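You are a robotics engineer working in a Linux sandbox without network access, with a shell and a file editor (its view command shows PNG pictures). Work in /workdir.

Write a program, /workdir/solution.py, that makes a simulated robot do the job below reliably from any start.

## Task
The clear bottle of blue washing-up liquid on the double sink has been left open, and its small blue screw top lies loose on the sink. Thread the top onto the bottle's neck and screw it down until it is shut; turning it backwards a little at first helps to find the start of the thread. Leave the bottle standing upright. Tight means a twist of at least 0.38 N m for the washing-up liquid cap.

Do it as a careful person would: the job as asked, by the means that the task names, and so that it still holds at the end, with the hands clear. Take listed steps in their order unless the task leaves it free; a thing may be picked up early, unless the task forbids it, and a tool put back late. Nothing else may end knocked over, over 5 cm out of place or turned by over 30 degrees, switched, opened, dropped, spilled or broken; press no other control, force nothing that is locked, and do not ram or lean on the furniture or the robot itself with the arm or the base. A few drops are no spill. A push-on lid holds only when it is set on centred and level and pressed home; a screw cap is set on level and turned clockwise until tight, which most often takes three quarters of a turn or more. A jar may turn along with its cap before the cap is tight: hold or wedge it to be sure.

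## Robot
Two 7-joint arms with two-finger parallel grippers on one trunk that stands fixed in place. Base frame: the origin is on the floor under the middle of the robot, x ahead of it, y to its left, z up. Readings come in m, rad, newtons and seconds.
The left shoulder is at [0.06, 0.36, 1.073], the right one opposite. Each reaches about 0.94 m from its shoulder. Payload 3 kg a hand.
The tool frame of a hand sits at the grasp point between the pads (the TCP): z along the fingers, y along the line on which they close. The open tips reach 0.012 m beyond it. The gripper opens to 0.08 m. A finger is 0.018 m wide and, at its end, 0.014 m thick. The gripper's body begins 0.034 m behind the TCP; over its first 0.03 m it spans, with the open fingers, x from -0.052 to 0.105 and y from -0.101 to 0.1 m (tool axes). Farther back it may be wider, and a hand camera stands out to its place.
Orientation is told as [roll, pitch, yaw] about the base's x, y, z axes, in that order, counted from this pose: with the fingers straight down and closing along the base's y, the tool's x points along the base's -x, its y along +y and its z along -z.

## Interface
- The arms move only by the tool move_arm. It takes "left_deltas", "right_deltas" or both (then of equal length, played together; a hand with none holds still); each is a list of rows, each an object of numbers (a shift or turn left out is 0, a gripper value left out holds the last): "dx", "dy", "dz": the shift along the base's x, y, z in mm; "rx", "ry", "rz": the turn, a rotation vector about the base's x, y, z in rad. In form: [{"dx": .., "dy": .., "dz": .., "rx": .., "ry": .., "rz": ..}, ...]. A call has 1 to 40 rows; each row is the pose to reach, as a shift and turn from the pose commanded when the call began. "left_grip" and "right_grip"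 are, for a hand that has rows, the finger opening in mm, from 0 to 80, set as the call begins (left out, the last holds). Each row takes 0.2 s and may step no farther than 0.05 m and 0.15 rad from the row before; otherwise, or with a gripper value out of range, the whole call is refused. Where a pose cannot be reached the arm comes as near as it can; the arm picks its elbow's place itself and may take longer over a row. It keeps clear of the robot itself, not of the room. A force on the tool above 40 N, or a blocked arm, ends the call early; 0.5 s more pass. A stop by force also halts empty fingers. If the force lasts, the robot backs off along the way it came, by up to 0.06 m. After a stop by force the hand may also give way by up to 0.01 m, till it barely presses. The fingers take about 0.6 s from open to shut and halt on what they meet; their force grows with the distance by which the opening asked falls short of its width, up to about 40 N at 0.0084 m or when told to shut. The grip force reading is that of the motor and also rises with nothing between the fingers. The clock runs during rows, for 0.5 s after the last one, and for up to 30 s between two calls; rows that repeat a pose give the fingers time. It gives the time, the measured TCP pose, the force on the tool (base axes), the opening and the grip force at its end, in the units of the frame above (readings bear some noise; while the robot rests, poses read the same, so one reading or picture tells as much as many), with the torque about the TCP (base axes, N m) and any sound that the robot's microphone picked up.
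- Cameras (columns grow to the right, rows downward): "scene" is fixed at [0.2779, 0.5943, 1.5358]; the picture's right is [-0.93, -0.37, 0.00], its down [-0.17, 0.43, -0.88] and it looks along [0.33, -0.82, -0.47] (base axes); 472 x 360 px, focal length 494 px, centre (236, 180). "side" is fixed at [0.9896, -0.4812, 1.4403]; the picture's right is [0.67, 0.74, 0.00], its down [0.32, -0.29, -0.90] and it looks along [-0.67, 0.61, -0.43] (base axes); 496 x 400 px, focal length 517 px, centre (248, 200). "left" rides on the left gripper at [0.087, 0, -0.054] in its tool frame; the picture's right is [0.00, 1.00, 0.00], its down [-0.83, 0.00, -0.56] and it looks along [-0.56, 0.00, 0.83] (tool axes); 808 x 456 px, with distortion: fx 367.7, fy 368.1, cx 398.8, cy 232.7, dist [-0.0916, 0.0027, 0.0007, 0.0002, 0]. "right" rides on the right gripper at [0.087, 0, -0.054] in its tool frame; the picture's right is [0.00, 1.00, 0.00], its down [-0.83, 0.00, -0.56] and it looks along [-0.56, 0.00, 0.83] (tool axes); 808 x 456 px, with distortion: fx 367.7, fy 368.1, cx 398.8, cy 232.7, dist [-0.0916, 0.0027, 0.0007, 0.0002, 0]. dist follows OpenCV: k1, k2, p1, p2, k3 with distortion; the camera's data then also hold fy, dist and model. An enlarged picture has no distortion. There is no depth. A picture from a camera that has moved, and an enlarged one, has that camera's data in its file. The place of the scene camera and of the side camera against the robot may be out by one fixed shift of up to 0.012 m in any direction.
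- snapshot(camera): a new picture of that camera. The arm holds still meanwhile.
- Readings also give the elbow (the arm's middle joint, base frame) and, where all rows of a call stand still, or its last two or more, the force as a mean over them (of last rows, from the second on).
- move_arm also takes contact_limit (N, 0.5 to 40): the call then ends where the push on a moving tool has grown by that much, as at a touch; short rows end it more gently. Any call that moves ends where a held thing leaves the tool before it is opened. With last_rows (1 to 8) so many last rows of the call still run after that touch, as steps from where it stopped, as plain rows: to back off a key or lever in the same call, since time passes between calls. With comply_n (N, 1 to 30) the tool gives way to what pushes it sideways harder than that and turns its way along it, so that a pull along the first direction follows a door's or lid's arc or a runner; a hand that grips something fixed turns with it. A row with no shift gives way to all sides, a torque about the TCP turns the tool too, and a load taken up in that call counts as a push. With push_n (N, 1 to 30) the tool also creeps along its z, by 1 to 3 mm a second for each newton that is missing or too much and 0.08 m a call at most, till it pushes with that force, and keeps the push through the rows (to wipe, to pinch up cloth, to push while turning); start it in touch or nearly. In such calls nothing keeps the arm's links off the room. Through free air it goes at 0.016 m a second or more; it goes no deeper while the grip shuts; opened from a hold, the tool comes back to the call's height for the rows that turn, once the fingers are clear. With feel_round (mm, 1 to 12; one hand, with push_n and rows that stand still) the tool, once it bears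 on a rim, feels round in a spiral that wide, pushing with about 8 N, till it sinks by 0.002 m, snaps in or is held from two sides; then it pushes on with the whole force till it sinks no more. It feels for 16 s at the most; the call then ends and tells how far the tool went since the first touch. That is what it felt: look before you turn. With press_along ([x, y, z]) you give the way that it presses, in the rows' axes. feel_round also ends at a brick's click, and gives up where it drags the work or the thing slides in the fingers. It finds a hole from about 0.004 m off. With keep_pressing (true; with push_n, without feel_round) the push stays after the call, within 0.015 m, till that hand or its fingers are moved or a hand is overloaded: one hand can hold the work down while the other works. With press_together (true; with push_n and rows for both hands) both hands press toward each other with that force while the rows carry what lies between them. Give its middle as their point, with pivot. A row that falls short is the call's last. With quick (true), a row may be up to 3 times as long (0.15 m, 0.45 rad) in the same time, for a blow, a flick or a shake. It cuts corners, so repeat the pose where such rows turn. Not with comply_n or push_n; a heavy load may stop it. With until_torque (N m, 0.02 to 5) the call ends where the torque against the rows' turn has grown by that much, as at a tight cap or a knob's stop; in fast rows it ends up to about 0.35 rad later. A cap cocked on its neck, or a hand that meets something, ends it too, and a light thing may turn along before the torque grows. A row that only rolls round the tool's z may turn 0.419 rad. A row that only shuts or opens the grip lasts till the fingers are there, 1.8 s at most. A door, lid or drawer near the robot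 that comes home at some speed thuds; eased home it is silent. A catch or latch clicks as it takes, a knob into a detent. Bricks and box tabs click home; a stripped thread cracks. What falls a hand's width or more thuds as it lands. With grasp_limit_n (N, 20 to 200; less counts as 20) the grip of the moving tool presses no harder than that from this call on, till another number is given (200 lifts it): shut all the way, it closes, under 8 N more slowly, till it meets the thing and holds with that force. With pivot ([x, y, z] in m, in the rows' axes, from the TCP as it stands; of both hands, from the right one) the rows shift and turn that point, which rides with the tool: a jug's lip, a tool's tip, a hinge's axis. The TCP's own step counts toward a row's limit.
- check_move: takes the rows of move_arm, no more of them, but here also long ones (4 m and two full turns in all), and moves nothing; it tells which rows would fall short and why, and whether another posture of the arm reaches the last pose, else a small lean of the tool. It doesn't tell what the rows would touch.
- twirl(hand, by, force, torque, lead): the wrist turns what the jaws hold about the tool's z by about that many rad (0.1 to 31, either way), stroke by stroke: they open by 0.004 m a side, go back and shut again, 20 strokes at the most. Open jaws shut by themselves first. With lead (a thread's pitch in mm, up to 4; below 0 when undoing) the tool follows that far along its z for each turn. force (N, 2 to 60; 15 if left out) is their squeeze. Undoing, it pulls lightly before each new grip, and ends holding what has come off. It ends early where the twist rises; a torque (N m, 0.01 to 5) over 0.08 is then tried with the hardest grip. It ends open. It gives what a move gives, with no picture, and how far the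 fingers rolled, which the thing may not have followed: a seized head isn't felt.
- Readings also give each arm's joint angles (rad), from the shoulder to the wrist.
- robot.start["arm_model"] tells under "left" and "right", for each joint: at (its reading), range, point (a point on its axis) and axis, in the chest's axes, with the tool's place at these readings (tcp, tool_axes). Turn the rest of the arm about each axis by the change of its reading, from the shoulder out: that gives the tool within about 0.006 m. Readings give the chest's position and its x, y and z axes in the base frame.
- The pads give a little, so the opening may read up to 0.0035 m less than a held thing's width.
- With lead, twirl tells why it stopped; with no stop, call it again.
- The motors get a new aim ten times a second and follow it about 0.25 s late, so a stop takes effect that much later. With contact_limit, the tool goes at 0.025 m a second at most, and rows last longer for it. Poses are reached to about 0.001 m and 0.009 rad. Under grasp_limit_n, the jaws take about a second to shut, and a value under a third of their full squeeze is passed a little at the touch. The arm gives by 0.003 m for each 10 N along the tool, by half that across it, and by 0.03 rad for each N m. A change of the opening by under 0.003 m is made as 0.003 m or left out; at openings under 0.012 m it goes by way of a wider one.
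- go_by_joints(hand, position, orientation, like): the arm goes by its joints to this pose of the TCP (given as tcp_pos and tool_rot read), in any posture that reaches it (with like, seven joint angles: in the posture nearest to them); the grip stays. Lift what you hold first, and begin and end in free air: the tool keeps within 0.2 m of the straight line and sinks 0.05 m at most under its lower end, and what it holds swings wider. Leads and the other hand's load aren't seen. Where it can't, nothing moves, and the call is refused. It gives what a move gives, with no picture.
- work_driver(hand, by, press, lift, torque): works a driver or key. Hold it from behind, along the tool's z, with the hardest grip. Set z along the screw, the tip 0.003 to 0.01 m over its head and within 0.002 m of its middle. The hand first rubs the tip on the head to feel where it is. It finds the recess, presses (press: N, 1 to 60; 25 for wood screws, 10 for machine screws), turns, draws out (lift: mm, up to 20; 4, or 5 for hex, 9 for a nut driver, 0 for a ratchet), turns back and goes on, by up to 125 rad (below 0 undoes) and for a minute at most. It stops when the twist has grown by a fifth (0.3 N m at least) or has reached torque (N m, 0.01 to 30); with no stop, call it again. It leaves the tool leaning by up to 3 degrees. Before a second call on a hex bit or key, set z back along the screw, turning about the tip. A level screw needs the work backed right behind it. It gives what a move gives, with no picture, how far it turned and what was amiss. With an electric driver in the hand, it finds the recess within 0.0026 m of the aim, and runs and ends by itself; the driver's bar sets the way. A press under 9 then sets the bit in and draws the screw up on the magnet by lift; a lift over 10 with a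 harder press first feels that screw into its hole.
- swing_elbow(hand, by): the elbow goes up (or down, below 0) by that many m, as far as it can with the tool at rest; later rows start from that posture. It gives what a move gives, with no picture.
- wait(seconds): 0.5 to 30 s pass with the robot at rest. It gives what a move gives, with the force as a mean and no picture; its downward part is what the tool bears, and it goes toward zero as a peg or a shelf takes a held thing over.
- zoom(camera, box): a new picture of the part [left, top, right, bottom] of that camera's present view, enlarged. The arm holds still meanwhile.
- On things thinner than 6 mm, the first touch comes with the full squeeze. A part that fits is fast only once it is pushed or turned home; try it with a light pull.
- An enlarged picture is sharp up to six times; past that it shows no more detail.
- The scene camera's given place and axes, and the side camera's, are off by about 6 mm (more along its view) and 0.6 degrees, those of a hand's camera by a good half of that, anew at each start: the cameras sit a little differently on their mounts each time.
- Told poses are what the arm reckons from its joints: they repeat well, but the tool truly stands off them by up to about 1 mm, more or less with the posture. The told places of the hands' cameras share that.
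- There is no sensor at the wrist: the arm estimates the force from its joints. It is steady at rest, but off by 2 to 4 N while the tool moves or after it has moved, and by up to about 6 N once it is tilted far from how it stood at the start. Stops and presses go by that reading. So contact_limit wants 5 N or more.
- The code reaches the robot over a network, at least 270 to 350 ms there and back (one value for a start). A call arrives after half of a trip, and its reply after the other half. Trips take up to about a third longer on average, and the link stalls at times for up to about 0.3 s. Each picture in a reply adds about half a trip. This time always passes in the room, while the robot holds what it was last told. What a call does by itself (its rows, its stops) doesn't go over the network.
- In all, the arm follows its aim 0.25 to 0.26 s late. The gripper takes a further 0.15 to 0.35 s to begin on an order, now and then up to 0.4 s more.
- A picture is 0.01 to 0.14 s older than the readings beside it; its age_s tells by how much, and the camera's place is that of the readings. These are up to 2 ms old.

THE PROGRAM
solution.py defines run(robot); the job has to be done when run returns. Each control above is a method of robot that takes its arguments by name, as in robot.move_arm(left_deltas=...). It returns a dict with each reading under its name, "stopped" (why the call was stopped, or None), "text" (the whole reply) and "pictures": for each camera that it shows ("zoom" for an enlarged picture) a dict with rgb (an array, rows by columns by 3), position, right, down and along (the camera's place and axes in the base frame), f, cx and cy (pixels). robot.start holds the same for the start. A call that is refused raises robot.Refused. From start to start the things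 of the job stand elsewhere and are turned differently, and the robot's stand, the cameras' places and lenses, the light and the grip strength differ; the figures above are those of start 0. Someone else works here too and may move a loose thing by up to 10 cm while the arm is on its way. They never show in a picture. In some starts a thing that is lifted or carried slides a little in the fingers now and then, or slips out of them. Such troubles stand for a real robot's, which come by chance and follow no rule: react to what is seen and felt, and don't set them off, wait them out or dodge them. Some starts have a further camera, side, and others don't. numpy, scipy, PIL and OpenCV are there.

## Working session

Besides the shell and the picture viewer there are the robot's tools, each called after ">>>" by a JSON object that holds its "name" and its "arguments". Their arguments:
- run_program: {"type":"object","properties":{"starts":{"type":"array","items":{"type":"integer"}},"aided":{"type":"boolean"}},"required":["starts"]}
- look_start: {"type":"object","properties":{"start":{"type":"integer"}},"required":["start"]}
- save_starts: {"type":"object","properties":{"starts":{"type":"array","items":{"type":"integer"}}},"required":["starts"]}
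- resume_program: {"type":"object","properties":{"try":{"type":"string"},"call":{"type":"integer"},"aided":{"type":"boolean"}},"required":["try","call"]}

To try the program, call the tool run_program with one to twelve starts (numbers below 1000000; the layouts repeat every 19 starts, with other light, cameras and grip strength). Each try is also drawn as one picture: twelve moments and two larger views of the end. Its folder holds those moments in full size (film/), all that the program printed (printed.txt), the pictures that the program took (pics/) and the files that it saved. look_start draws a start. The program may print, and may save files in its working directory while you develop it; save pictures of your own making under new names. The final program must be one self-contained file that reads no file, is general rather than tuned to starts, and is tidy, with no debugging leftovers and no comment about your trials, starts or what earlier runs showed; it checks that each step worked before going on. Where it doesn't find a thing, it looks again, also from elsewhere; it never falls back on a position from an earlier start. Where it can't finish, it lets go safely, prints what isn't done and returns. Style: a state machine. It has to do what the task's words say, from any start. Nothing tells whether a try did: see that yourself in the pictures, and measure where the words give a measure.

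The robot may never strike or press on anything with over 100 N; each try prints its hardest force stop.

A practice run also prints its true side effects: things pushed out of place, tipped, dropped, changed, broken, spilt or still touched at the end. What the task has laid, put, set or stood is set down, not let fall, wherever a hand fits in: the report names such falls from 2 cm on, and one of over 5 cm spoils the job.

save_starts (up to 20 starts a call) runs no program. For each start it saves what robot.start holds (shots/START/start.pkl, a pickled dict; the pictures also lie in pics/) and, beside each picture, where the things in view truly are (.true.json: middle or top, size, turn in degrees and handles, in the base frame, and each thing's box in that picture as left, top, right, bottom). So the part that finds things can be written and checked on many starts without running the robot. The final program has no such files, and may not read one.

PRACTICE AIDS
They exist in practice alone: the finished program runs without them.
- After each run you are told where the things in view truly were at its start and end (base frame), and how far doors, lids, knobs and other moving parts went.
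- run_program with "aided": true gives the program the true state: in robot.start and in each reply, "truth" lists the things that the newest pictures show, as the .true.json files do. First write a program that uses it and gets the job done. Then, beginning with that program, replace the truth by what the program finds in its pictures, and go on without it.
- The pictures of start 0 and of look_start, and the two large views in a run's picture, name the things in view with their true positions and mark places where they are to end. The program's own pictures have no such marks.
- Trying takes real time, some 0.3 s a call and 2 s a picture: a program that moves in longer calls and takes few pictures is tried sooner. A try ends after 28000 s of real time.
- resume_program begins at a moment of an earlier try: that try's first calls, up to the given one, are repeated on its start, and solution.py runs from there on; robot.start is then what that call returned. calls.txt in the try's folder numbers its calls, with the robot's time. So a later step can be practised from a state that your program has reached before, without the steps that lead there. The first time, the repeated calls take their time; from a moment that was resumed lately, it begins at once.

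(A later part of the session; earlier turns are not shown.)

```bash
cd /workdir && cat src/e_job.py src/z_dev.py; ls runs | tail -30
```

```text
# ---------------------------------------------------------------------- job

class Job:
    """The state machine.  Each state does one step, checks it and returns the next state."""

    MAX_SETBACKS = 6
    LIFT = 0.005                  # the bottle is carried this far above the sink
    CAP_OPENING = 0.05
    STROKE = 2.2                  # rad
    TWIST_AIM = 1.5 * TIGHT
    FINGER_BOX = [130, 156, 670, 456]

    def __init__(self, robot):
        self.robot = robot
        self.arms = Arms(robot)
        self.tracker = Tracker()
        self.sink = None
        self.holder, self.capper = "left", "right"
        self.home = None          # where the bottle stood before the robot moved it
        self.holding = False      # the holder has the bottle
        self.in_hand = None       # the cap's place in the capper's frame, while it carries it
        self.turned = None        # how far the cap has been screwed on, once its thread has caught
        self.tight = False

    def run(self):
        state, setbacks = self.locate_sink, 0
        while state:
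            print("state:", state.__name__)
            try:
                state = state()
            except (Setback, self.robot.Refused) as trouble:
                print("setback:", trouble)
                setbacks += 1
                state = self.back_off if setbacks <= self.MAX_SETBACKS else self.give_up

    # -- looking

    def view(self, hand, box=None):
        if box:
            picture = self.robot.zoom(camera=hand, box=box)["pictures"]["zoom"]
        else:
            picture = self.robot.snapshot(camera=hand)["pictures"][hand]
        return View(picture, self.arms.pose(hand), self.tracker[hand])

    def sight(self, hand, view, things):
        """Find things in a view; returns for each one seen whether its place is new."""
        seen = {}
        if "bottle" in things:
            collar = find_bottle(view) if self.turned is None else find_capped_bottle(view)
            if collar is not None:
                seen["bottle"] = self.tracker.update("bottle", hand, view, collar,
                                                     SINK_Z + COLLAR_TOP)
        if "cap" in things:
            bottle = self.tracker["bottle"] if "bottle" in self.tracker.known else None
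            cap = find_cap(view, bottle)
            if cap is not None:
                seen["cap"] = self.tracker.update("cap", hand, view, cap, SINK_Z + CAP_H)
        return seen

    def look(self, hand, *things):
        return self.sight(hand, self.view(hand), things)

    def rest(self, hand):
        tcp = shoulder(hand) + (0.42, 0.0, 0.19)
        if np.linalg.norm(self.arms.pose(hand)[0] - tcp) > 0.01:
            self.arms.go(hand, tcp, from_above(-0.65 * SIDE[hand]), slack=0.03)

    def look_from_above(self, hand, place, yaw, things, z=OVER_Z + 0.03):
        axes = from_above(yaw)
        tcp = at_height(place[:2] - 0.06 * heading(yaw), z)
        self.arms.go(hand, within_reach(hand, tcp, axes), axes, slack=0.1)
        return self.look(hand, *things)

    def search(self, hands, things):
        """Look from the resting poses, then from further places; returns what was not seen."""
        missing = set(things)
        for hand in hands:
            self.rest(hand)
        for hand in hands:
            missing -= set(self.look(hand, *things))
        for hand in hands:
            side = SIDE[hand]
            for x, y, yaw in ((0.15, 0.1, -0.9), (0.1, 0.0, 0.0), (0.0, 0.15, -1.2), (0.15, 0.25, 0.0)):
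                if missing:
                    place = self.sink.place(x, side * y)
                    missing -= set(self.look_from_above(hand, place, side * yaw, things, OVER_Z + 0.1))
            self.rest(hand)
        return missing

    def look_at_held_cap(self):
        """Measure how the cap sits in the fingers."""
        if not self.grips_cap():
            raise Setback("the cap has slipped out of the fingers")
        view = self.view(self.capper, self.FINGER_BOX)
        found = find_held_cap(view, *self.arms.pose(self.capper), self.in_hand)
        if found is None:
            raise Setback("the cap cannot be made out between the fingers")
        self.in_hand = found
        return view

    # -- handling the bottle

    def grips_bottle(self):
        return abs(self.arms.width(self.holder) - 2 * BOTTLE_R) < 0.006

    def held_bottle_place(self):
        tcp, axes = self.arms.pose(self.holder)
        return (tcp + HOLD_SHORT * axes[:, 2])[:2]

    def shut_on_bottle(self):
        self.arms.grip(self.holder, 0.0)
        self.holding = self.grips_bottle()
        if not self.holding:
            raise Setback("the fingers missed the bottle")

    def take_bottle(self):
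        """Come up to the bottle in stages, with a look at each, and grip it."""
        hand = self.holder
        for back, up in ((0.17, 0.14), (0.078, 0.04)):
            pose = hold_pose(hand, self.sink, self.tracker["bottle"], back, up)
            if pose is None:
                raise Setback("the bottle is out of reach")
            self.arms.go(hand, *pose, grip=0.08)
            moved = self.look(hand, "bottle").get("bottle")
            if moved or (moved is None and self.turned is None):
                raise Setback("the bottle is not where it was")
        if self.home is None:
            self.home = self.tracker["bottle"][:2]
        self.arms.go(hand, *hold_pose(hand, self.sink, self.tracker["bottle"], 0.055, 0.005))
        self.arms.go(hand, *hold_pose(hand, self.sink, self.tracker["bottle"]), step=0.02)
        self.shut_on_bottle()

    def stand_bottle(self):
        """Lower the held bottle onto the sink and loosen the fingers, which stands it plumb."""
        hand = self.holder
        if not self.arms.touch(hand, (HOLD_Z - 0.006 - self.arms.pose(hand)[0][2]) * UP):
            raise Setback("the bottle found no footing")
        self.arms.grip(hand, 0.072)
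        self.holding = False

    def carry_bottle(self, goal):
        """Carry the bottle low over the flat top and stand it down between the fingers."""
        hand = self.holder
        here = self.held_bottle_place()
        self.arms.go(hand, at_height(self.arms.pose(hand)[0], HOLD_Z + self.LIFT), step=0.004)
        for corner in self.sink.route(here, goal)[1:]:
            pose = hold_pose(hand, self.sink, corner, up=self.LIFT)
            if pose is None:
                raise Setback("the bottle's way is out of reach")
            self.arms.go(hand, *pose, step=0.018)
            if not self.grips_bottle():
                raise Setback("the bottle slipped out of the fingers")
        self.stand_bottle()
        self.tracker.expect("bottle", at_height(self.held_bottle_place(), SINK_Z + COLLAR_TOP), 0.004)

    def shift_bottle(self, goal):
        """Move the held bottle to a new place and hold it there."""
        if gap(self.held_bottle_place(), goal) > 0.012:
            self.carry_bottle(goal)
            self.arms.go(self.holder, at_height(self.arms.pose(self.holder)[0], HOLD_Z))
            self.shut_on_bottle()

    def leave_bottle(self):
        hand = self.holder
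        self.arms.grip(hand, 0.08)
        self.holding = False
        tcp, axes = self.arms.pose(hand)
        if tcp[2] < HOLD_Z + 0.1:
            self.arms.go(hand, tcp - 0.07 * axes[:, 2], step=0.025, slack=0.02)
            self.arms.go(hand, at_height(tcp - 0.17 * axes[:, 2], HOLD_Z + 0.14), slack=0.05)

    def return_bottle(self):
        if not self.holding and gap(self.tracker["bottle"], self.home) > 0.03:
            self.take_bottle()
        if self.holding and gap(self.held_bottle_place(), self.home) > 0.012:
            self.carry_bottle(self.home)
        self.leave_bottle()

    # -- handling the cap

    def grips_cap(self):
        return abs(self.arms.width(self.capper) - 2 * CAP_R) < 0.004

    def cap_pose(self, top, yaw):
        """The capper's pose that holds the cap level with the middle of its top at this point."""
        axes = from_above(yaw) @ turn([0.0, -self.in_hand[3], 0.0])
        return top - axes @ self.in_hand[:3], axes

    def cap_top(self):
        tcp, axes = self.arms.pose(self.capper)
        return tcp + axes @ self.in_hand[:3]

    def stroke_start(self):
        """The yaw that leaves the capper's wrist a long clockwise stroke."""
        return 1.1 - 0.5 * SIDE[self.capper]

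    def raise_capper(self):
        tcp, axes = self.arms.pose(self.capper)
        if tcp[2] < OVER_Z - 0.005:
            self.arms.go(self.capper, tcp + min(0.05, OVER_Z - tcp[2]) * UP, step=0.02, slack=0.01)
        if tcp[2] < OVER_Z - 0.055:
            above = within_reach(self.capper, at_height(tcp, OVER_Z), axes)
            self.arms.go(self.capper, above, slack=0.02)

    def free_capper(self):
        """Lift the capper clear, with open fingers unless it carries the cap."""
        if self.in_hand is None or not self.grips_cap():
            self.let_go_cap()
        self.raise_capper()

    def lay_down_cap(self):
        """Stand the held cap on a free part of the flat top and take the hand away."""
        hand, bottle = self.capper, self.tracker["bottle"]
        place = plan_lay_down(hand, self.sink, bottle)
        if place is None:
            raise Setback("there is no free place for the cap")
        for height in (OVER_Z, SINK_Z + CAP_H + 0.015):
            self.arms.go(hand, *self.cap_pose(at_height(place, height), 0.0), slack=0.01)
        if not self.arms.touch(hand, -0.03 * UP):
            raise Setback("the cap found no footing")
        self.tracker.expect("cap", at_height(self.cap_top(), SINK_Z + CAP_H), 0.004)
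        self.let_go_cap()
        self.raise_capper()

    def twist(self):
        """The twist about the upright between the two hands, as both wrists read it."""
        return (self.arms.now[self.capper + "_ft_torque"][2] -
                self.arms.now[self.holder + "_ft_torque"][2]) / 2

    def let_go_cap(self):
        """Open the fingers; the drop of the reading is the twist that the cap truly bore."""
        loaded = self.twist()
        self.arms.grip(self.capper, self.CAP_OPENING)
        self.in_hand = None
        return loaded - self.twist()

    def take_threaded_cap(self, yaw):
        """Turn the open fingers to this yaw and grip the cap on the neck."""
        grip_at = at_height(self.tracker["bottle"], SINK_Z + CAP_SEATED + 0.016)
        if gap(self.arms.pose(self.capper)[0], grip_at) > 0.008:
            self.arms.go(self.capper, at_height(grip_at, OVER_Z), from_above(yaw), grip=self.CAP_OPENING)
        self.arms.go(self.capper, grip_at, from_above(yaw))
        self.arms.grip(self.capper, 0.0)
        if not self.grips_cap():
            raise Setback("the fingers missed the cap on the neck")

    # -- states

    def locate_sink(self):
        """Find the sink from where the hands are and from their resting poses."""
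        views = [self.view(hand) for hand in SIDE]
        for hand in SIDE:
            self.rest(hand)
        found = find_sink(views + [self.view(hand) for hand in SIDE])
        if found is None:
            raise Setback("the sink is not in sight")
        self.sink = Sink(*found)
        return self.survey

    def survey(self):
        """Find the cap and the bottle, share out the work, and look again from close by."""
        missing = self.search(list(SIDE), ("bottle", "cap"))
        if missing:
            raise Setback("not found: " + ", ".join(sorted(missing)))
        holder = choose_holder(self.sink, self.tracker["cap"], self.tracker["bottle"])
        if holder is None:
            raise Setback("the bottle or the cap is out of reach")
        self.holder, self.capper = holder, OTHER[holder]
        middle = (self.tracker["cap"] + self.tracker["bottle"]) / 2
        for yaw in (-1.2, 0.1):
            seen = self.look_from_above(self.capper, middle, SIDE[self.capper] * yaw, ("bottle", "cap"))
            if any(seen.values()):
                raise Setback("something has been moved")
        cap, bottle = self.tracker["cap"], self.tracker["bottle"]
        pick = plan_pick(self.capper, cap, bottle)
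        parking = plan_parking(self.holder, self.sink, cap, bottle)
        if pick and (parking is None or pick[0] < parking[0]):
            return self.pick_cap
        return self.make_room

    def make_room(self):
        """Move the bottle far enough for the other hand to come down on the cap."""
        self.rest(self.capper)
        self.take_bottle()
        if self.look(self.capper, "cap").get("cap"):
            raise Setback("the cap has been moved")
        parking = plan_parking(self.holder, self.sink, self.tracker["cap"], self.tracker["bottle"])
        if parking is None:
            raise Setback("there is no place that frees the cap")
        self.shift_bottle(parking[1])
        pick = plan_pick(self.capper, self.tracker["cap"], self.tracker["bottle"])
        tcp, axes = self.arms.pose(self.holder)
        body = np.array([tcp + axes @ (0, y, z) for y in (-0.1, -0.05, 0, 0.05, 0.1)
                         for z in (-0.034, -0.12, -0.2)])
        if pick is None or room_for_pick(self.capper, *pick[1:], body, 0.0) < 0.04:
            self.leave_bottle()
            self.rest(self.holder)
        return self.pick_cap

    def pick_cap(self):
        """Come down on the cap in stages, with a look at each, grip it and lift it."""
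        hand = self.capper
        for z in (OVER_Z, PICK_Z + 0.12, PICK_Z + 0.045):
            pick = plan_pick(hand, self.tracker["cap"], self.tracker["bottle"])
            if pick is None:
                raise Setback("the bottle stands too near the cap")
            _, tcp, axes = pick
            self.arms.go(hand, within_reach(hand, at_height(tcp, z), axes), axes, grip=self.CAP_OPENING)
            seen = self.look(hand, "bottle", "cap") if z == OVER_Z else self.look(hand, "cap")
            if any(seen.values()) or ("cap" not in seen and z < OVER_Z):
                raise Setback("something has been moved")
        tcp = at_height(self.tracker["cap"], tcp[2])
        self.arms.go(hand, tcp + 0.008 * UP, axes, step=0.02)
        self.arms.touch(hand, tcp - self.arms.pose(hand)[0], limit=8)
        self.arms.grip(hand, 0.0)
        if not self.grips_cap():
            raise Setback("the fingers missed the cap")
        tcp, axes = self.arms.pose(hand)
        top = (at_height(self.tracker["cap"], SINK_Z + CAP_H) - tcp) @ axes
        self.in_hand = np.array([top[0], 0.0, top[2], np.arcsin(axes[2, 0])])
        self.raise_capper()
        if not self.grips_cap():
            raise Setback("the cap has slipped out of the fingers")
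        return self.bring_bottle

    def bring_bottle(self):
        """Hold the bottle where the other hand can work on it from above."""
        place = plan_work_place(self.holder, self.sink, self.tracker["bottle"])
        if place is None:
            raise Setback("there is no place that both hands reach")
        beside = self.sink.place(0.0, self.sink.local(place)[1] + 0.2 * SIDE[self.capper])
        self.arms.go(self.capper, at_height(beside, OVER_Z), from_above(self.stroke_start()), slack=0.02)
        if self.turned is None:
            self.look_at_held_cap()
            if self.in_hand[2] > 0.003 or abs(self.in_hand[3]) > 0.1:
                return self.regrip_cap
        if not self.holding:
            self.take_bottle()
        self.shift_bottle(plan_work_place(self.holder, self.sink, self.tracker["bottle"]))
        return self.set_cap if self.turned is None else self.run_down

    def regrip_cap(self):
        """Lay down a cap that sits badly in the fingers, to pick it afresh."""
        self.lay_down_cap()
        return self.pick_cap

    def set_cap(self):
        """Line the cap up with the neck and lower it till it rests on the thread."""
        hand, yaw = self.capper, self.stroke_start()
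        collar = at_height(self.held_bottle_place(), SINK_Z + COLLAR_TOP)

        def over_neck(edge):
            return self.cap_pose(collar + (edge + CAP_H - COLLAR_TOP) * UP, yaw)

        for clearance in (0.035, 0.02):
            self.arms.go(hand, *over_neck(BOTTLE_H + clearance))
            # Cap and collar come from one picture, so the camera's own error drops out.
            collar = find_bottle(self.look_at_held_cap(), near=collar)
            print("     collar", collar)  # DEV
            if collar is None:
                raise Setback("the neck is not in sight")
        self.arms.go(hand, *over_neck(BOTTLE_H + 0.005), step=0.01)
        resting, _ = over_neck(CAP_RESTING)
        self.arms.touch(hand, resting - 0.006 * UP - self.arms.pose(hand)[0])
        if self.arms.pose(hand)[0][2] > resting[2] + 0.005:
            self.arms.play(hand, [row(), row()], push_n=6, feel_round=5)
        print("SUNK", np.round((self.arms.pose(hand)[0] - resting) @ self.arms.pose(hand)[1] * 1e3, 1))  # DEV
        if abs(self.arms.pose(hand)[0][2] - resting[2]) > 0.005 or not self.grips_cap():
            raise Setback("the cap did not sink onto the neck")
        return self.start_thread

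    def start_thread(self):
        """Turn back a little, then forward under a light push, and try the cap with a pull."""
        hand = self.capper
        self.arms.screw(hand, -0.25, 0.04, self.cap_top(), push_n=5, until_torque=0.15)
        angle, _ = self.arms.screw(hand, self.STROKE, 0.12, self.cap_top(), push_n=5, until_torque=0.3)
        if not self.arms.touch(hand, 0.016 * UP):
            raise Setback("the thread has not caught")
        self.turned = angle
        self.tracker.expect("bottle", at_height(self.cap_top(), SINK_Z + COLLAR_TOP), 0.002)
        self.let_go_cap()
        return self.run_down

    def run_down(self):
        """Turn stroke by stroke till the cap meets its seat."""
        for _ in range(6):
            self.take_threaded_cap(self.stroke_start())
            angle, stopped = self.arms.screw(self.capper, self.STROKE, 0.1, lead=PITCH,
                                             until_torque=0.25)
            self.turned += angle
            binds = abs(self.let_go_cap()) > 0.15
            if self.turned > np.pi and (stopped or binds):
                return self.tighten
            if stopped and binds:     # within half a turn: the cap sits cocked
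                return self.unscrew
        raise Setback("the cap turns without getting tight")

    def tighten(self):
        """Twist in small steps till the cap bears well over the twist that is asked for."""
        for margin in (1.25, 1.25, 1.15, 1.05):
            self.take_threaded_cap(self.stroke_start())
            slack = self.twist()
            for _ in range(16):
                short = self.TWIST_AIM - (self.twist() - slack)
                if short < 0.02:
                    break
                self.turned += self.arms.screw(self.capper, np.clip(0.25 * short, 0.03, 0.1), 0.05)[0]
            twist = self.let_go_cap()
            print(f"twist {twist:.2f} N m after {self.turned / (2 * np.pi):.2f} turns")
            if twist > margin * TIGHT:
                return self.check_cap
        raise Setback("the cap does not get tight")

    def check_cap(self):
        """See that the tight cap sits no higher than a shut one."""
        self.raise_capper()
        collar = find_capped_bottle(self.view(self.capper, self.FINGER_BOX))
        print("collar at", collar)  # DEV
        if collar is not None and collar[2] > SINK_Z + COLLAR_TOP + 0.006:
            return self.unscrew
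        self.tight = True
        return self.put_back

    def unscrew(self):
        """Take a cocked cap off again, to set it on anew."""
        self.take_threaded_cap(0.0)
        self.arms.twirl(self.capper, -self.turned - 2.0, -PITCH)
        self.arms.grip(self.capper, 0.0)
        if not self.grips_cap() or self.arms.touch(self.capper, 0.02 * UP, limit=8):
            raise Setback("the cocked cap does not come off")
        self.turned, self.in_hand = None, np.array([0.0, 0.0, -0.005, 0.0])
        raise Setback("the cap sat cocked on the thread")

    def put_back(self):
        """Stand the shut bottle where it was and take the hands away."""
        self.rest(self.capper)
        self.return_bottle()
        return self.check_bottle

    def check_bottle(self):
        """See that the bottle stands upright with its cap on."""
        seen = self.look(self.holder, "bottle") or not self.search(list(SIDE), ["bottle"])
        self.rest(self.holder)
        if seen:
            print("done: the cap is tight and the bottle stands upright")
        else:
            print("not done: the cap is tight, but the bottle is not seen standing upright")
        return None

    def back_off(self):
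        """Get the hands out of the way and choose the state to go on from."""
        if self.sink is None:
            return self.locate_sink
        self.free_capper()
        self.holding = self.holding and self.grips_bottle()
        if not self.holding or (self.in_hand is None and self.turned is None):
            self.leave_bottle()
            if self.in_hand is None and self.turned is None:
                return self.survey
            if self.search([self.holder], ["bottle"]):
                raise Setback("the bottle is not found")
        if self.tight:
            return self.put_back
        if self.turned is None and not can_hold(self.holder, self.sink, self.tracker["bottle"]):
            self.lay_down_cap()
            return self.survey
        return self.bring_bottle

    def give_up(self):
        """Set down whatever is held, clear the hands and say what is left undone."""
        steps = [self.free_capper, lambda: self.in_hand is None or self.lay_down_cap(),
                 lambda: self.rest(self.capper), lambda: not self.holding or self.return_bottle(),
                 self.leave_bottle, lambda: self.rest(self.holder)]
        for step in steps:
            try:
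                step()
            except (Setback, self.robot.Refused) as trouble:
                print("setback:", trouble)
        if self.tight:
            print("not done: the cap is tight, but the bottle may not be back in its place")
        elif self.turned is not None:
            print("not done: the cap is on the thread but not tight")
        else:
            print("not done: the cap is not on the bottle")
        return None


def run(robot):
    Job(robot).run()


# ---- development logging only
import builtins as _b
_LOG = open('log.txt', 'w')
def print(*a, **k):
    _b.print(*a, file=_LOG, flush=True)
    if a and isinstance(a[0], str) and not a[0].startswith((' ', 'state')): _b.print(*a)
np.set_printoptions(precision=4, suppress=True, linewidth=220)
class _Spy:
    def __init__(s, r): s._r = r; s.start = r.start; s.Refused = r.Refused; s.n = 0; s.T = {}; s.note(r.start)
    def note(s, out):
        for t in out.get('truth', []) or []:
            if 'washing' in t['name']:
                k = 'cap' if 'cap' in t['name'] else 'bottle'
                s.T[k] = t
    def __getattr__(s, name):
        def f(**k):
            out = getattr(s._r, name)(**k); s.n += 1; s.note(out)
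            if name in ('snapshot', 'zoom'): print(f'  #{s.n} {name} {k["camera"]}'); return out
            h = 'left' if 'left_deltas' in k or k.get('hand') == 'left' else 'right'
            o = {a.replace(h + '_', ''): (round(b, 2) if isinstance(b, float) else b) for a, b in k.items() if 'deltas' not in a and a != 'pivot'}
            tr = ' '.join(f"{a[0]}{t['centre']}y{t['yaw']:.0f}t{t['tilt']}" for a, t in s.T.items())
            ex = [l for l in out['text'].split('\n') if not any(l.startswith(p) for p in ['left_', 'right_', 'chest', 'clock', 'right joints', 'left joints'])]
            print(f"  #{s.n} {out.get('clock')} {name[:4]} {h[0]} {o} {out[h+'_tcp_pos']} {out[h+'_tool_rot']} w{out[h+'_width']} g{out[h+'_gripper_force']} Fz{out[h+'_ft_force'][2]} Tz{out['left_ft_torque'][2]},{out['right_ft_torque'][2]} | {tr}".replace(', ', ','), *[e[:260] for e in ex])
            return out
        return f
_upd = Tracker.update
def _update(self, thing, hand, view, point, z):
    m = _upd(self, thing, hand, view, point, z)
    t = _SPY.T.get(thing); e = '' if t is None else np.round((self[thing][:2] - t['centre'][:2]) * 1e3, 1)
    print(f'     saw {thing} by {hand} {point} est {self[thing]} err {e} nis {self.nis:.1f} moved {m}', np.round(getattr(find_bottle if thing == 'bottle' else find_cap, 'info', 0), 2), np.round(self[hand] * 1e3, 1))
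    return m
Tracker.update = _update
_fh = find_held_cap
def _find_held(view, tcp, axes, guess):
    v = _fh(view, tcp, axes, guess); t = _SPY.T.get('cap')
    print('     held', v, 'share %.2f' % _find_held.info, 'true', None if t is None else (np.array(t['centre']) + 0.01 * UP - tcp) @ axes)
    return v
find_held_cap = _find_held
_run = run
def run(robot):
    global _SPY
    _SPY = _Spy(robot); _run(_SPY)
011_start4
011_start5
011_start6
011_start7
011_start8
011_start9
012_start20
012_start22
012_start23
012_start24
012_start25
012_start27
012_start29
012_start30
012_start32
012_start33
012_start35
012_start36
013_start100
013_start101
013_start102
013_start103
013_start104
013_start105
013_start106
013_start107
013_start108
013_start109
013_start110
013_start111
```

View /workdir/runs/013_start100/film.png

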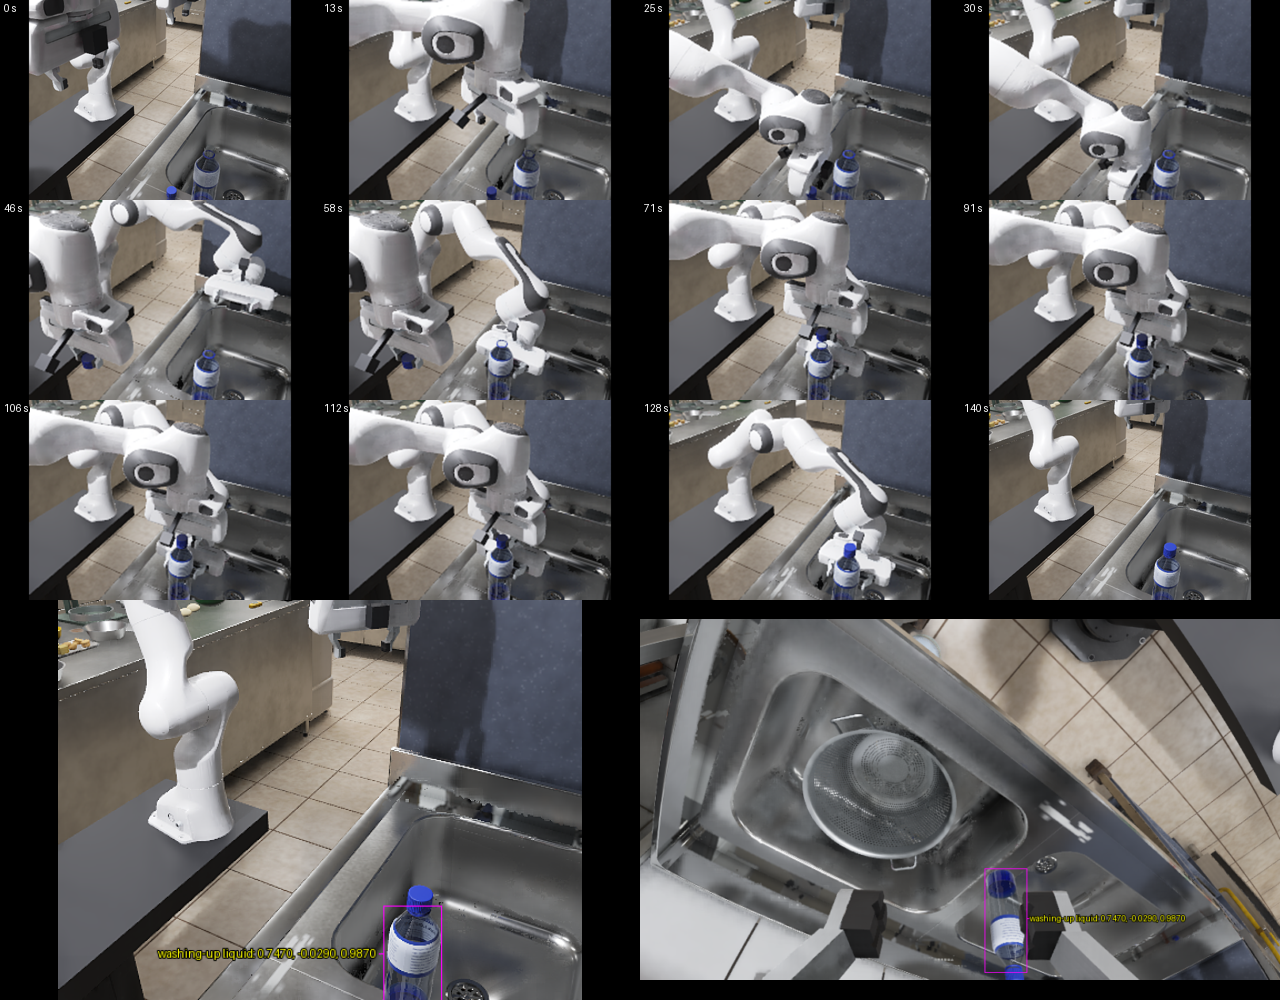

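```bash
cd /workdir && cat runs/013_start100/log.txt | cut -c1-230 | head -150; cat runs/013_start100/printed.txt
```

```text
state: locate_sink
  #1 snapshot left
  #2 snapshot right
  #3 3.4 move l {} [0.4798,0.3601,1.263] [0.0,-0.004,-0.651] w0.0799 g0.1 Fz0.8 Tz0.04,0.05 | 
  #4 5.6 move r {} [0.4803,-0.3599,1.2629] [0.002,-0.005,0.653] w0.0799 g0.1 Fz-1.2 Tz-0.05,0.07 | 
  #5 snapshot left
  #6 snapshot right
state: survey
  #7 snapshot left
     saw cap by left [ 0.6573 -0.0413  0.8909] est [ 0.6551 -0.0372  0.895 ] err  nis 1.2 moved True [ 0.48  1.   -0.  ] [-0.   0.  -0.2 -0.1 -0.  -0. ]
  #8 snapshot right
     saw bottle by right [ 0.7349 -0.049   1.0912] est [ 0.7466 -0.0361  1.0811] err  nis 1.7 moved True [0.28 0.26 1.   0.01] [-0.  -0.3  1.7  1.  -0.2 -0.1]
     saw cap by right [ 0.6542 -0.0301  0.8946] est [ 0.6534 -0.0338  0.8951] err  nis 0.3 moved False [ 0.54  1.   -0.  ] [-0.4 -0.4  2.   1.4 -1.2 -0. ]
  #9 13.0 move r {} [0.6783,-0.0911,1.1748] [-0.005,0.005,1.197] w0.0799 g0.1 Fz-1.1 Tz0.13,-0.1 | 
  #10 snapshot right
     saw bottle by right [ 0.7497 -0.0272  1.0757] est [ 0.7472 -0.0321  1.081 ] err  nis 1.9 moved False [ 0.31  0.27  0.93 -0.01] [-0.5 -1.3 -2.9  1.4  0.9 -2.2]
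     saw cap by right [ 0.6522 -0.0278  0.8902] est [ 0.6506 -0.032   0.8951] err  nis 0.2 moved False [ 0.56  1.   -0.  ] [-0.8 -1.4 -3.1  1.7  1.2 -2.8]
  #11 17.4 move r {} [0.6398,-0.0303,1.1757] [0.0,-0.003,-0.094] w0.0799 g0.0 Fz-1.6 Tz0.09,0.05 | 
  #12 snapshot right
     saw bottle by right [ 0.7481 -0.032   1.0781] est [ 0.7466 -0.0308  1.0809] err  nis 0.7 moved False [ 0.3   0.26  0.74 -0.  ] [ 0.1 -0.5 -3.4  2.6  1.6 -3.7]
     saw cap by right [ 0.6481 -0.0305  0.8941] est [ 0.6499 -0.0298  0.8951] err  nis 0.6 moved False [ 0.5  1.  -0. ] [ 0.1 -0.2 -2.3  1.7  2.7 -4.4]
state: pick_cap
  #13 19.5 move r {'grip': 50.0} [0.6493,-0.0299,1.1446] [0.003,0.002,-0.005] w0.05 g0.0 Fz-0.2 Tz0.13,-0.02 | 
  #14 snapshot right
     saw bottle by right [ 0.7489 -0.0306  1.0799] est [ 0.7467 -0.0306  1.081 ] err  nis 0.3 moved False [ 0.33  0.25  0.85 -0.  ] [ 0.  -0.3 -2.5  1.5  2.6 -4.2]
     saw cap by right [ 0.6502 -0.0297  0.8941] est [ 0.6499 -0.0299  0.8951] err  nis 0.0 moved False [ 0.5  1.  -0. ] [ 0.  -0.3 -2.5  1.5  2.7 -4.2]
  #15 22.3 move r {'grip': 50.0} [0.6503,-0.0301,1.0092] [0.003,0.002,-0.005] w0.05 g0.0 Fz1.5 Tz0.13,0.06 | 
  #16 snapshot right
     saw cap by right [ 0.6502 -0.0303  0.8944] est [ 0.6498 -0.03    0.8951] err  nis 0.1 moved False [ 0.51  1.   -0.  ] [ 0.2 -0.3 -2.6  1.5  2.2 -4.6]
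  #17 24.4 move r {'grip': 50.0} [0.6501,-0.0296,0.9339] [-0.004,-0.002,0.003] w0.05 g0.1 Fz1.2 Tz0.12,0.06 | 
  #18 snapshot right
     saw cap by right [ 0.6508 -0.0304  0.8943] est [ 0.6498 -0.0301  0.895 ] err  nis 0.2 moved False [ 0.59  1.   -0.  ] [ 0.3 -0.4 -2.9  1.3  1.6 -5.1]
  #19 26.4 move r {} [0.6501,-0.0303,0.8984] [0.004,0.002,0.004] w0.05 g0.1 Fz0.4 Tz0.11,0.01 | 
  #20 28.3 move r {'contact_limit': 8} [0.6494,-0.0295,0.8894] [0.004,0.002,0.004] w0.05 g0.1 Fz-0.2 Tz0.12,0.03 | 
  #21 30.3 move r {'grip': 0.0} [0.6494,-0.0295,0.8895] [0.004,0.002,0.004] w0.0284 g31.7 Fz-0.2 Tz0.11,0.02 | 
  #22 31.9 move r {} [0.6492,-0.03,0.9393] [0.004,0.002,0.004] w0.0284 g31.7 Fz-2.7 Tz0.11,-0.06 | 
  #23 34.4 move r {} [0.6493,-0.0298,1.1448] [0.004,0.002,0.004] w0.0284 g32.4 Fz-1.8 Tz0.06,0.02 | 
state: bring_bottle
  #24 38.9 move r {} [0.5541,-0.2342,1.1455] [-0.003,-0.004,1.597] w0.0284 g32.1 Fz-1.0 Tz0.01,-0.12 | 
  #25 zoom right
     held [-0.0022 -0.0002 -0.0022  0.0035] share 0.90 true None
  #26 46.0 move l {'grip': 80.0} [0.7468,0.1421,1.1334] [-0.611,1.569,0.964] w0.0799 g0.1 Fz2.9 Tz0.19,-0.09 | 
  #27 snapshot left
     saw bottle by left [ 0.7476 -0.0365  1.0758] est [ 0.7468 -0.0305  1.0809] err  nis 0.8 moved False [ 0.36  0.24  1.   -0.01] [ 0.5 -2.3 -1.7  4.5  0.9  1.1]
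  #28 48.8 move l {'grip': 80.0} [0.7469,0.0509,1.0324] [-1.03,1.569,0.539] w0.0799 g0.1 Fz2.8 Tz0.1,-0.1 | 
  #29 snapshot left
     saw bottle by left [ 0.7467 -0.038   1.0768] est [ 0.7467 -0.0309  1.0809] err  nis 2.6 moved False [ 0.34  0.28  0.97 -0.  ] [ 0.3 -2.2 -7.3  5.8  2.6  1. ]
  #30 50.8 move l {} [0.7474,0.027,0.9991] [2.183,1.567,-2.533] w0.0799 g0.1 Fz3.5 Tz0.12,-0.03 | 
  #31 52.6 move l {} [0.7456,-0.0281,0.9929] [-0.759,1.569,0.817] w0.0799 g0.0 Fz2.9 Tz0.18,-0.09 | 
  #32 54.5 move l {'grip': 0.0} [0.7457,-0.0277,0.9929] [-0.49,1.569,1.085] w0.063 g32.3 Fz2.8 Tz0.19,-0.09 | 
  #33 55.9 move l {} [0.7456,-0.0278,0.9966] [-0.4,1.569,1.175] w0.063 g31.7 Fz1.8 Tz0.16,-0.09 | 
  #34 57.9 move l {} [0.6747,-0.0311,0.9986] [-1.025,1.569,0.544] w0.063 g31.7 Fz1.2 Tz0.01,-0.02 | 
  #35 60.0 move l {'contact_limit': 6} [0.6748,-0.0312,0.9929] [-0.997,1.571,0.574] w0.063 g31.8 Fz3.8 Tz0.19,-0.02 |  stopped in row 6 (left hand): the force on the tool changed by as much as was asked; the commanded pose now lie
  #36 61.2 move l {'grip': 72.0} [0.6748,-0.0312,0.9929] [-1.037,1.569,0.532] w0.072 g0.1 Fz3.6 Tz0.19,-0.02 | 
  #37 62.3 move l {} [0.6748,-0.0312,0.9929] [-1.058,1.569,0.513] w0.072 g0.0 Fz3.6 Tz0.19,-0.02 | 
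  #38 64.2 move l {'grip': 0.0} [0.6745,-0.0308,0.9929] [-0.653,1.571,0.916] w0.063 g31.1 Fz3.5 Tz0.17,-0.02 | 
state: set_cap
  #39 66.9 move r {} [0.6742,-0.036,1.152] [-0.003,-0.004,1.597] w0.0284 g31.7 Fz-0.4 Tz0.2,0.05 | 
  #40 zoom right
     held [-0.0025 -0.0007 -0.0019  0.0029] share 0.86 true None
     collar [ 0.675  -0.0327  1.0791]
  #41 68.6 move r {} [0.6743,-0.0352,1.1372] [-0.002,-0.002,1.602] w0.0284 g31.9 Fz-0.7 Tz0.16,-0.04 | 
  #42 zoom right
     held [-0.0025 -0.0004 -0.0019  0.0033] share 0.86 true None
     collar [ 0.6743 -0.0322  1.08  ]
  #43 70.7 move r {} [0.6745,-0.035,1.1221] [0.0,-0.002,1.602] w0.0284 g31.4 Fz0.3 Tz0.2,-0.12 | 
  #44 74.0 move r {'contact_limit': 6} [0.6741,-0.034,1.1039] [0.0,-0.002,1.602] w0.0284 g31.7 Fz1.8 Tz0.32,-0.01 |  stopped in row 12 (right hand): the force on the tool changed by as much as was asked; the commanded pose now lie
SUNK [-0.7 -0.1  0.2]
state: start_thread
  #45 75.5 move r {'push_n': 5,'until_torque': 0.15} [0.6747,-0.0335,1.1039] [0.002,0.0,1.665] w0.0284 g32.1 Fz0.1 Tz0.18,-0.12 |  stopped in row 4 (right hand): the torque grew by the amount asked; the commanded pose is now the m
  #46 82.1 move r {'push_n': 5,'until_torque': 0.3} [0.6741,-0.0315,1.1024] [-0.004,-0.003,-0.539] w0.0284 g31.9 Fz4.7 Tz0.11,0.06 | 
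  #47 84.3 move r {'contact_limit': 6} [0.6734,-0.0308,1.1036] [-0.003,-0.009,-0.539] w0.0284 g31.3 Fz-0.6 Tz-0.02,0.01 |  stopped in row 7 (right hand): the force on the tool changed by as much as was asked; the commanded pose no
  #48 85.7 move r {'grip': 50.0} [0.6729,-0.0294,1.1037] [0.0,-0.002,-0.539] w0.0504 g0.0 Fz-0.2 Tz0.04,-0.07 | 
state: run_down
  #49 91.1 move r {} [0.6747,-0.0324,1.1002] [-0.002,0.004,1.602] w0.0504 g0.1 Fz-0.2 Tz0.02,-0.01 | 
  #50 93.1 move r {'grip': 0.0} [0.6748,-0.0322,1.1001] [0.0,0.004,1.6] w0.0288 g32.3 Fz-0.3 Tz0.13,-0.03 | 
  #51 99.0 move r {'until_torque': 0.25} [0.675,-0.0327,1.0991] [0.004,0.007,-0.593] w0.0288 g32.0 Fz-0.2 Tz-0.21,0.18 | 
  #52 100.4 move r {'grip': 50.0} [0.6752,-0.0326,1.0989] [0.002,0.002,-0.595] w0.05 g0.0 Fz-0.9 Tz0.12,-0.06 | 
state: tighten
  #53 106.1 move r {} [0.6754,-0.0321,1.1002] [0.003,0.002,1.597] w0.05 g0.1 Fz-0.4 Tz0.12,-0.07 | 
  #54 108.1 move r {'grip': 0.0} [0.675,-0.0324,1.1002] [0.005,0.0,1.597] w0.0288 g32.4 Fz0.7 Tz0.23,-0.08 | 
  #55 109.5 move r {} [0.6744,-0.0326,1.0998] [0.002,-0.002,1.51] w0.0288 g31.7 Fz-0.4 Tz-0.11,0.29 | 
  #56 110.8 move r {} [0.6745,-0.0324,1.0995] [0.002,-0.002,1.454] w0.0288 g31.7 Fz-0.6 Tz-0.2,0.49 | 
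  #57 111.9 move r {} [0.6748,-0.0325,1.0999] [0.007,-0.002,1.426] w0.0288 g32.1 Fz-1.2 Tz-0.17,0.36 | 
  #58 113.1 move r {} [0.6746,-0.0324,1.0998] [0.003,-0.002,1.393] w0.0288 g32.2 Fz-0.8 Tz-0.41,0.47 | 
  #59 114.6 move r {'grip': 50.0} [0.6756,-0.0321,1.1] [0.003,0.0,1.375] w0.05 g0.0 Fz-0.4 Tz0.19,0.0 | 
twist 0.53 N m after 0.73 turns
state: check_cap
  #60 116.2 move r {} [0.6752,-0.0321,1.1448] [0.003,0.0,1.375] w0.05 g0.0 Fz-2.4 Tz0.19,0.06 | 
  #61 zoom right
collar at [ 0.6747 -0.032   1.0813]
state: put_back
  #62 120.7 move r {} [0.4803,-0.3601,1.2625] [0.0,0.004,0.652] w0.05 g0.1 Fz-0.1 Tz0.17,0.0 | 
  #63 122.0 move l {} [0.6747,-0.0299,0.9978] [-2.487,1.562,-0.911] w0.063 g31.6 Fz1.9 Tz0.21,0.01 | 
  #64 124.0 move l {} [0.7461,-0.0277,0.9984] [-0.033,1.571,1.54] w0.063 g31.8 Fz2.5 Tz0.1,0.01 | 
  #65 126.2 move l {'contact_limit': 6} [0.7466,-0.0278,0.9928] [-2.705,1.571,-1.138] w0.063 g32.4 Fz4.1 Tz0.1,-0.01 |  stopped in row 6 (left hand): the force on the tool changed by as much as was asked; the commanded pose now li
  #66 127.6 move l {'grip': 72.0} [0.7466,-0.0278,0.9928] [-2.651,1.571,-1.084] w0.072 g0.1 Fz4.0 Tz0.09,0.0 | 
  #67 128.9 move l {'grip': 80.0} [0.7466,-0.0278,0.9929] [-2.623,1.571,-1.054] w0.0799 g0.1 Fz4.0 Tz0.09,0.0 | 
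  #68 130.7 move l {} [0.7462,0.0423,0.9926] [2.827,1.571,-1.888] w0.0799 g0.0 Fz3.5 Tz0.08,-0.03 | 
  #69 133.0 move l {} [0.7471,0.1417,1.1329] [0.651,1.571,2.222] w0.0799 g0.1 Fz3.3 Tz0.1,-0.02 | 
state: check_bottle
  #70 snapshot left
     saw bottle by left [ 0.7473 -0.03    1.0801] est [ 0.7472 -0.0296  1.0809] err  nis 0.2 moved False [ 0.34  0.15  0.96 -0.  ] [ 0.4 -2.4 -7.3  5.9  2.6  0.8]
  #71 139.9 move l {} [0.4803,0.3607,1.2633] [-0.004,-0.002,-0.646] w0.0799 g0.1 Fz-0.2 Tz-0.04,-0.01 | 
done: the cap is tight and the bottle stands upright
SUNK [-0.7 -0.1  0.2]
twist 0.53 N m after 0.73 turns
collar at [ 0.6747 -0.032   1.0813]
done: the cap is tight and the bottle stands upright
```

```bash
cd /workdir && grep -H -i "setback\|not done\|Traceback" runs/01[1-3]_*/log.txt | head -20; echo ---; for d in runs/01[1-3]_*; do echo -n "$d moved:$(grep -c 'moved True' $d/log.txt) calls:$(grep -c '^  #' $d/log.txt) "; grep -h "^state" $d/log.txt | awk '{print substr($2,1,6)}' | tr '\n' ' ' | cut -c14-; grep -h "^twist\|^SUNK" $d/log.txt | tr '\n' ' '; echo; done
```

```text
runs/011_start0/log.txt:setback: the thread has not caught
runs/011_start10/log.txt:setback: the thread has not caught
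runs/011_start14/log.txt:setback: the thread has not caught
runs/011_start3/log.txt:setback: the thread has not caught
runs/011_start8/log.txt:setback: the thread has not caught
runs/011_start9/log.txt:setback: the thread has not caught
runs/012_start22/log.txt:setback: the cap turns without getting tight
runs/012_start22/log.txt:setback: the cap turns without getting tight
runs/012_start22/log.txt:setback: the cap turns without getting tight
runs/012_start22/log.txt:setback: the cap turns without getting tight
runs/012_start24/log.txt:setback: the cap turns without getting tight
runs/012_start24/log.txt:setback: the cap turns without getting tight
runs/012_start24/log.txt:setback: the cap turns without getting tight
runs/012_start24/log.txt:setback: the cap turns without getting tight
runs/012_start25/log.txt:setback: the cap turns without getting tight
runs/012_start25/log.txt:setback: the cap turns without getting tight
runs/012_start25/log.txt:setback: the cap turns without getting tight
runs/012_start25/log.txt:setback: the cap turns without getting tight
runs/012_start30/log.txt:setback: the cap turns without getting tight
runs/012_start30/log.txt:setback: the cap turns without getting tight
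---
runs/011_start0 moved:2 calls:59  survey make_r pick_c bring_ set_ca start_ back_o 
SUNK [-0.2  0.5 -1. ] 
runs/011_start10 moved:2 calls:51  survey make_r pick_c bring_ set_ca start_ back_o 
SUNK [-0.3  0.3 -0.2] 
runs/011_start12 moved:2 calls:83  survey pick_c bring_ set_ca start_ run_do tighte check_ put_ba 
SUNK [-0.3  0.5 -0.1] twist 0.59 N m after 0.74 turns 
runs/011_start14 moved:2 calls:68  survey make_r pick_c bring_ set_ca start_ back_o 
SUNK [-0.2 -0.3 -0.5] 
runs/011_start2 moved:2 calls:77  survey pick_c bring_ set_ca start_ run_do tighte check_ put_ba 
SUNK [-0.5 -0.2  0.2] twist 0.58 N m after 0.74 turns 
runs/011_start3 moved:2 calls:49  survey pick_c bring_ set_ca start_ back_o 
SUNK [ 0.3 -0.2  0.1] 
runs/011_start4 moved:2 calls:83  survey make_r pick_c bring_ set_ca start_ run_do tighte check_ put_ba 
SUNK [-0.7  0.3  0.4] twist 0.70 N m after 0.78 turns 
runs/011_start5 moved:2 calls:80  survey pick_c bring_ set_ca start_ run_do tighte check_ put_ba 
SUNK [ 3.1 -2.6 -0.1] twist 0.72 N m after 0.80 turns 
runs/011_start6 moved:2 calls:83  survey pick_c bring_ set_ca start_ run_do tighte check_ put_ba 
SUNK [-2.9 -0.7 -0.2] twist 0.75 N m after 0.74 turns 
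runs/011_start7 moved:2 calls:81  survey pick_c bring_ set_ca start_ run_do tighte check_ put_ba 
SUNK [-0.5 -0.4  0.3] twist 0.57 N m after 0.75 turns 
runs/011_start8 moved:2 calls:52  survey pick_c bring_ set_ca start_ back_o 
SUNK [-0.3 -0.5 -0.9] 
runs/011_start9 moved:2 calls:49  survey pick_c bring_ set_ca start_ back_o 
SUNK [ 0.4 -0.9 -0.4] 
runs/012_start20 moved:2 calls:78  make_r pick_c bring_ set_ca start_ run_do tighte check_ put_ba 
SUNK [-0.   0.6 -0.8] twist 0.70 N m after 0.74 turns 
runs/012_start22 moved:2 calls:150  pick_c bring_ set_ca start_ run_do back_o run_do back_o run_do back_o run_do give_u 
SUNK [-0.8 -0.2  0.2] 
runs/012_start23 moved:2 calls:80  make_r pick_c bring_ set_ca start_ run_do tighte check_ put_ba 
SUNK [-1.3 -0.8  1.5] twist 0.66 N m after 0.75 turns 
runs/012_start24 moved:2 calls:150  pick_c bring_ set_ca start_ run_do back_o run_do back_o run_do back_o run_do give_u 
SUNK [-0.5 -0.1  0.2] 
runs/012_start25 moved:2 calls:151  pick_c bring_ set_ca start_ run_do back_o run_do back_o run_do back_o run_do give_u 
SUNK [-0.5 -0.4  0.5] 
runs/012_start27 moved:2 calls:85  pick_c bring_ set_ca start_ run_do tighte check_ put_ba 
SUNK [ 1.6  1.  -0.3] twist 0.53 N m after 0.79 turns 
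runs/012_start29 moved:2 calls:76  make_r pick_c bring_ set_ca start_ run_do tighte check_ put_ba 
SUNK [-0.9 -0.  -0.2] twist 0.56 N m after 0.74 turns 
runs/012_start30 moved:2 calls:150  pick_c bring_ set_ca start_ run_do back_o run_do back_o run_do back_o run_do give_u 
SUNK [-0.3 -0.3 -0. ] 
runs/012_start32 moved:2 calls:78  make_r pick_c bring_ set_ca start_ run_do tighte check_ put_ba 
SUNK [-0.5 -0.1  0.8] twist 0.57 N m after 0.74 turns 
runs/012_start33 moved:2 calls:169  make_r pick_c bring_ set_ca start_ run_do back_o run_do back_o run_do back_o run_do give_u 
SUNK [-0.6  0.2  0.1] 
runs/012_start35 moved:2 calls:74  pick_c bring_ set_ca start_ run_do tighte check_ put_ba 
SUNK [-0.5  0.4 -0.3] twist 0.68 N m after 0.74 turns 
runs/012_start36 moved:2 calls:74  pick_c bring_ set_ca start_ run_do tighte check_ put_ba 
SUNK [-0.3  0.1  0.6] twist 0.49 N m after 0.75 turns 
runs/013_start100 moved:2 calls:71  pick_c bring_ set_ca start_ run_do tighte check_ put_ba check_ 
SUNK [-0.7 -0.1  0.2] twist 0.53 N m after 0.73 turns 
runs/013_start101 moved:2 calls:82  pick_c bring_ set_ca start_ run_do tighte check_ put_ba check_ 
SUNK [-1.7 -1.3 -0.2] twist 0.44 N m after 0.73 turns twist 0.72 N m after 0.75 turns 
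runs/013_start102 moved:2 calls:72  pick_c bring_ set_ca start_ run_do tighte check_ put_ba check_ 
SUNK [-0.3  0.2 -0.1] twist 0.53 N m after 0.73 turns 
runs/013_start103 moved:2 calls:76  pick_c bring_ set_ca start_ run_do tighte check_ put_ba check_ 
SUNK [-1.2 -1.6 -0.2] twist 0.56 N m after 0.73 turns 
runs/013_start104 moved:2 calls:73  pick_c bring_ set_ca start_ run_do tighte check_ put_ba check_ 
SUNK [-0.9 -0.6 -0. ] twist 0.51 N m after 0.74 turns 
runs/013_start105 moved:2 calls:78  make_r pick_c bring_ set_ca start_ run_do tighte check_ put_ba check_ 
SUNK [-0.1  0.1 -0.3] twist 0.52 N m after 0.74 turns 
runs/013_start106 moved:2 calls:73  pick_c bring_ set_ca start_ run_do tighte check_ put_ba check_ 
SUNK [-0.6 -0.6  0.4] twist 0.61 N m after 0.74 turns 
runs/013_start107 moved:2 calls:79  pick_c bring_ set_ca start_ run_do tighte check_ put_ba check_ 
SUNK [-1.9 -3.3 -0.3] twist 0.58 N m after 0.74 turns 
runs/013_start108 moved:2 calls:78  make_r pick_c bring_ set_ca start_ run_do tighte check_ put_ba check_ 
SUNK [-0.4  0.1  0.6] twist 0.52 N m after 0.74 turns 
runs/013_start109 moved:2 calls:97  make_r pick_c bring_ set_ca start_ run_do tighte check_ put_ba check_ 
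SUNK [-0.4 -0.3 -0.5] twist 0.42 N m after 0.73 turns twist 0.69 N m after 0.76 turns 
runs/013_start110 moved:2 calls:75  pick_c bring_ set_ca start_ run_do tighte check_ put_ba check_ 
SUNK [ 2.4  0.3 -0.1] twist 0.62 N m after 0.75 turns 
runs/013_start111 moved:2 calls:78  pick_c bring_ set_ca start_ run_do tighte check_ put_ba check_ 
SUNK [-0.4 -0.1  0. ] twist 0.51 N m after 0.73 turns 
```

```bash
cd /workdir && for d in runs/013_*; do echo "$d: $(grep -h 'held \[' $d/log.txt | sed 's/true None//; s/     held//' | tr '\n' ' ')"; done; ls; cat shots/0/pics/*left*.true.json 2>/dev/null | head -60
```

```text
runs/013_start100:  [-0.0022 -0.0002 -0.0022  0.0035] share 0.90   [-0.0025 -0.0007 -0.0019  0.0029] share 0.86   [-0.0025 -0.0004 -0.0019  0.0033] share 0.86  
runs/013_start101:  [-0.0024 -0.0003 -0.0046  0.0004] share 0.84   [-0.0027 -0.0004 -0.0044 -0.0026] share 0.84   [-0.0027 -0.0004 -0.0042 -0.0042] share 0.86  
runs/013_start102:  [-0.0015 -0.0003 -0.0051  0.0016] share 0.90   [-0.0016 -0.0008 -0.0045 -0.007 ] share 0.83   [-0.0014 -0.0007 -0.0046 -0.0078] share 0.82  
runs/013_start103:  [-0.0021  0.0003 -0.0052 -0.0018] share 0.87   [-0.0021  0.0002 -0.0049 -0.0034] share 0.84   [-0.0021  0.0002 -0.0048 -0.0062] share 0.88  
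runs/013_start104:  [-0.0021  0.0001 -0.0047  0.0012] share 0.88   [-0.0025 -0.0004 -0.0047 -0.0002] share 0.86   [-0.0027 -0.0003 -0.0048 -0.0017] share 0.90  
runs/013_start105:  [-0.0031 -0.0008 -0.0047  0.0036] share 0.89   [-0.0031 -0.0008 -0.0045  0.0035] share 0.87   [-0.0031 -0.0009 -0.0046  0.0037] share 0.88  
runs/013_start106:  [-0.0017 -0.0001 -0.0013 -0.004 ] share 0.89   [-0.0019 -0.0005 -0.0011 -0.0035] share 0.82   [-0.0017 -0.0004 -0.0009 -0.0017] share 0.87  
runs/013_start107:  [-0.0017  0.0006 -0.0017  0.0003] share 0.87   [-0.002   0.0006 -0.0015 -0.0013] share 0.82   [-0.0019  0.0004 -0.0014 -0.0024] share 0.86  
runs/013_start108:  [-0.0018  0.0008 -0.0053  0.0018] share 0.83   [-0.0019  0.0008 -0.0053 -0.0024] share 0.86   [-0.0019  0.0006 -0.0051 -0.006 ] share 0.88  
runs/013_start109:  [-0.0011 -0.0006 -0.0053  0.0047] share 0.93   [-0.0015 -0.0009 -0.005   0.0014] share 0.89   [-0.0015 -0.001  -0.0049 -0.0005] share 0.89  
runs/013_start110:  [-0.0022  0.     -0.0048 -0.0017] share 0.87   [-0.0024 -0.0002 -0.0045 -0.0051] share 0.86   [-0.0023 -0.0001 -0.0045 -0.0053] share 0.89  
runs/013_start111:  [-0.0015 -0.0002 -0.0036  0.0031] share 0.90   [-0.0016 -0.0002 -0.0033 -0.    ] share 0.86   [-0.0015 -0.     -0.0032 -0.0001] share 0.90  
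__pycache__
build.sh
dev
pics
runs
shots
solution.py
src
start0
{"time_s": 0.0, "things": [{"name": "washing-up liquid", "centre": [0.603, 0.02, 0.987], "size": [0.064, 0.064, 0.225], "yaw": 177.0, "tilt": 0, "foot_top_z": [0.875, 1.1], "box": [71, 118, 225, 254]}]}
```

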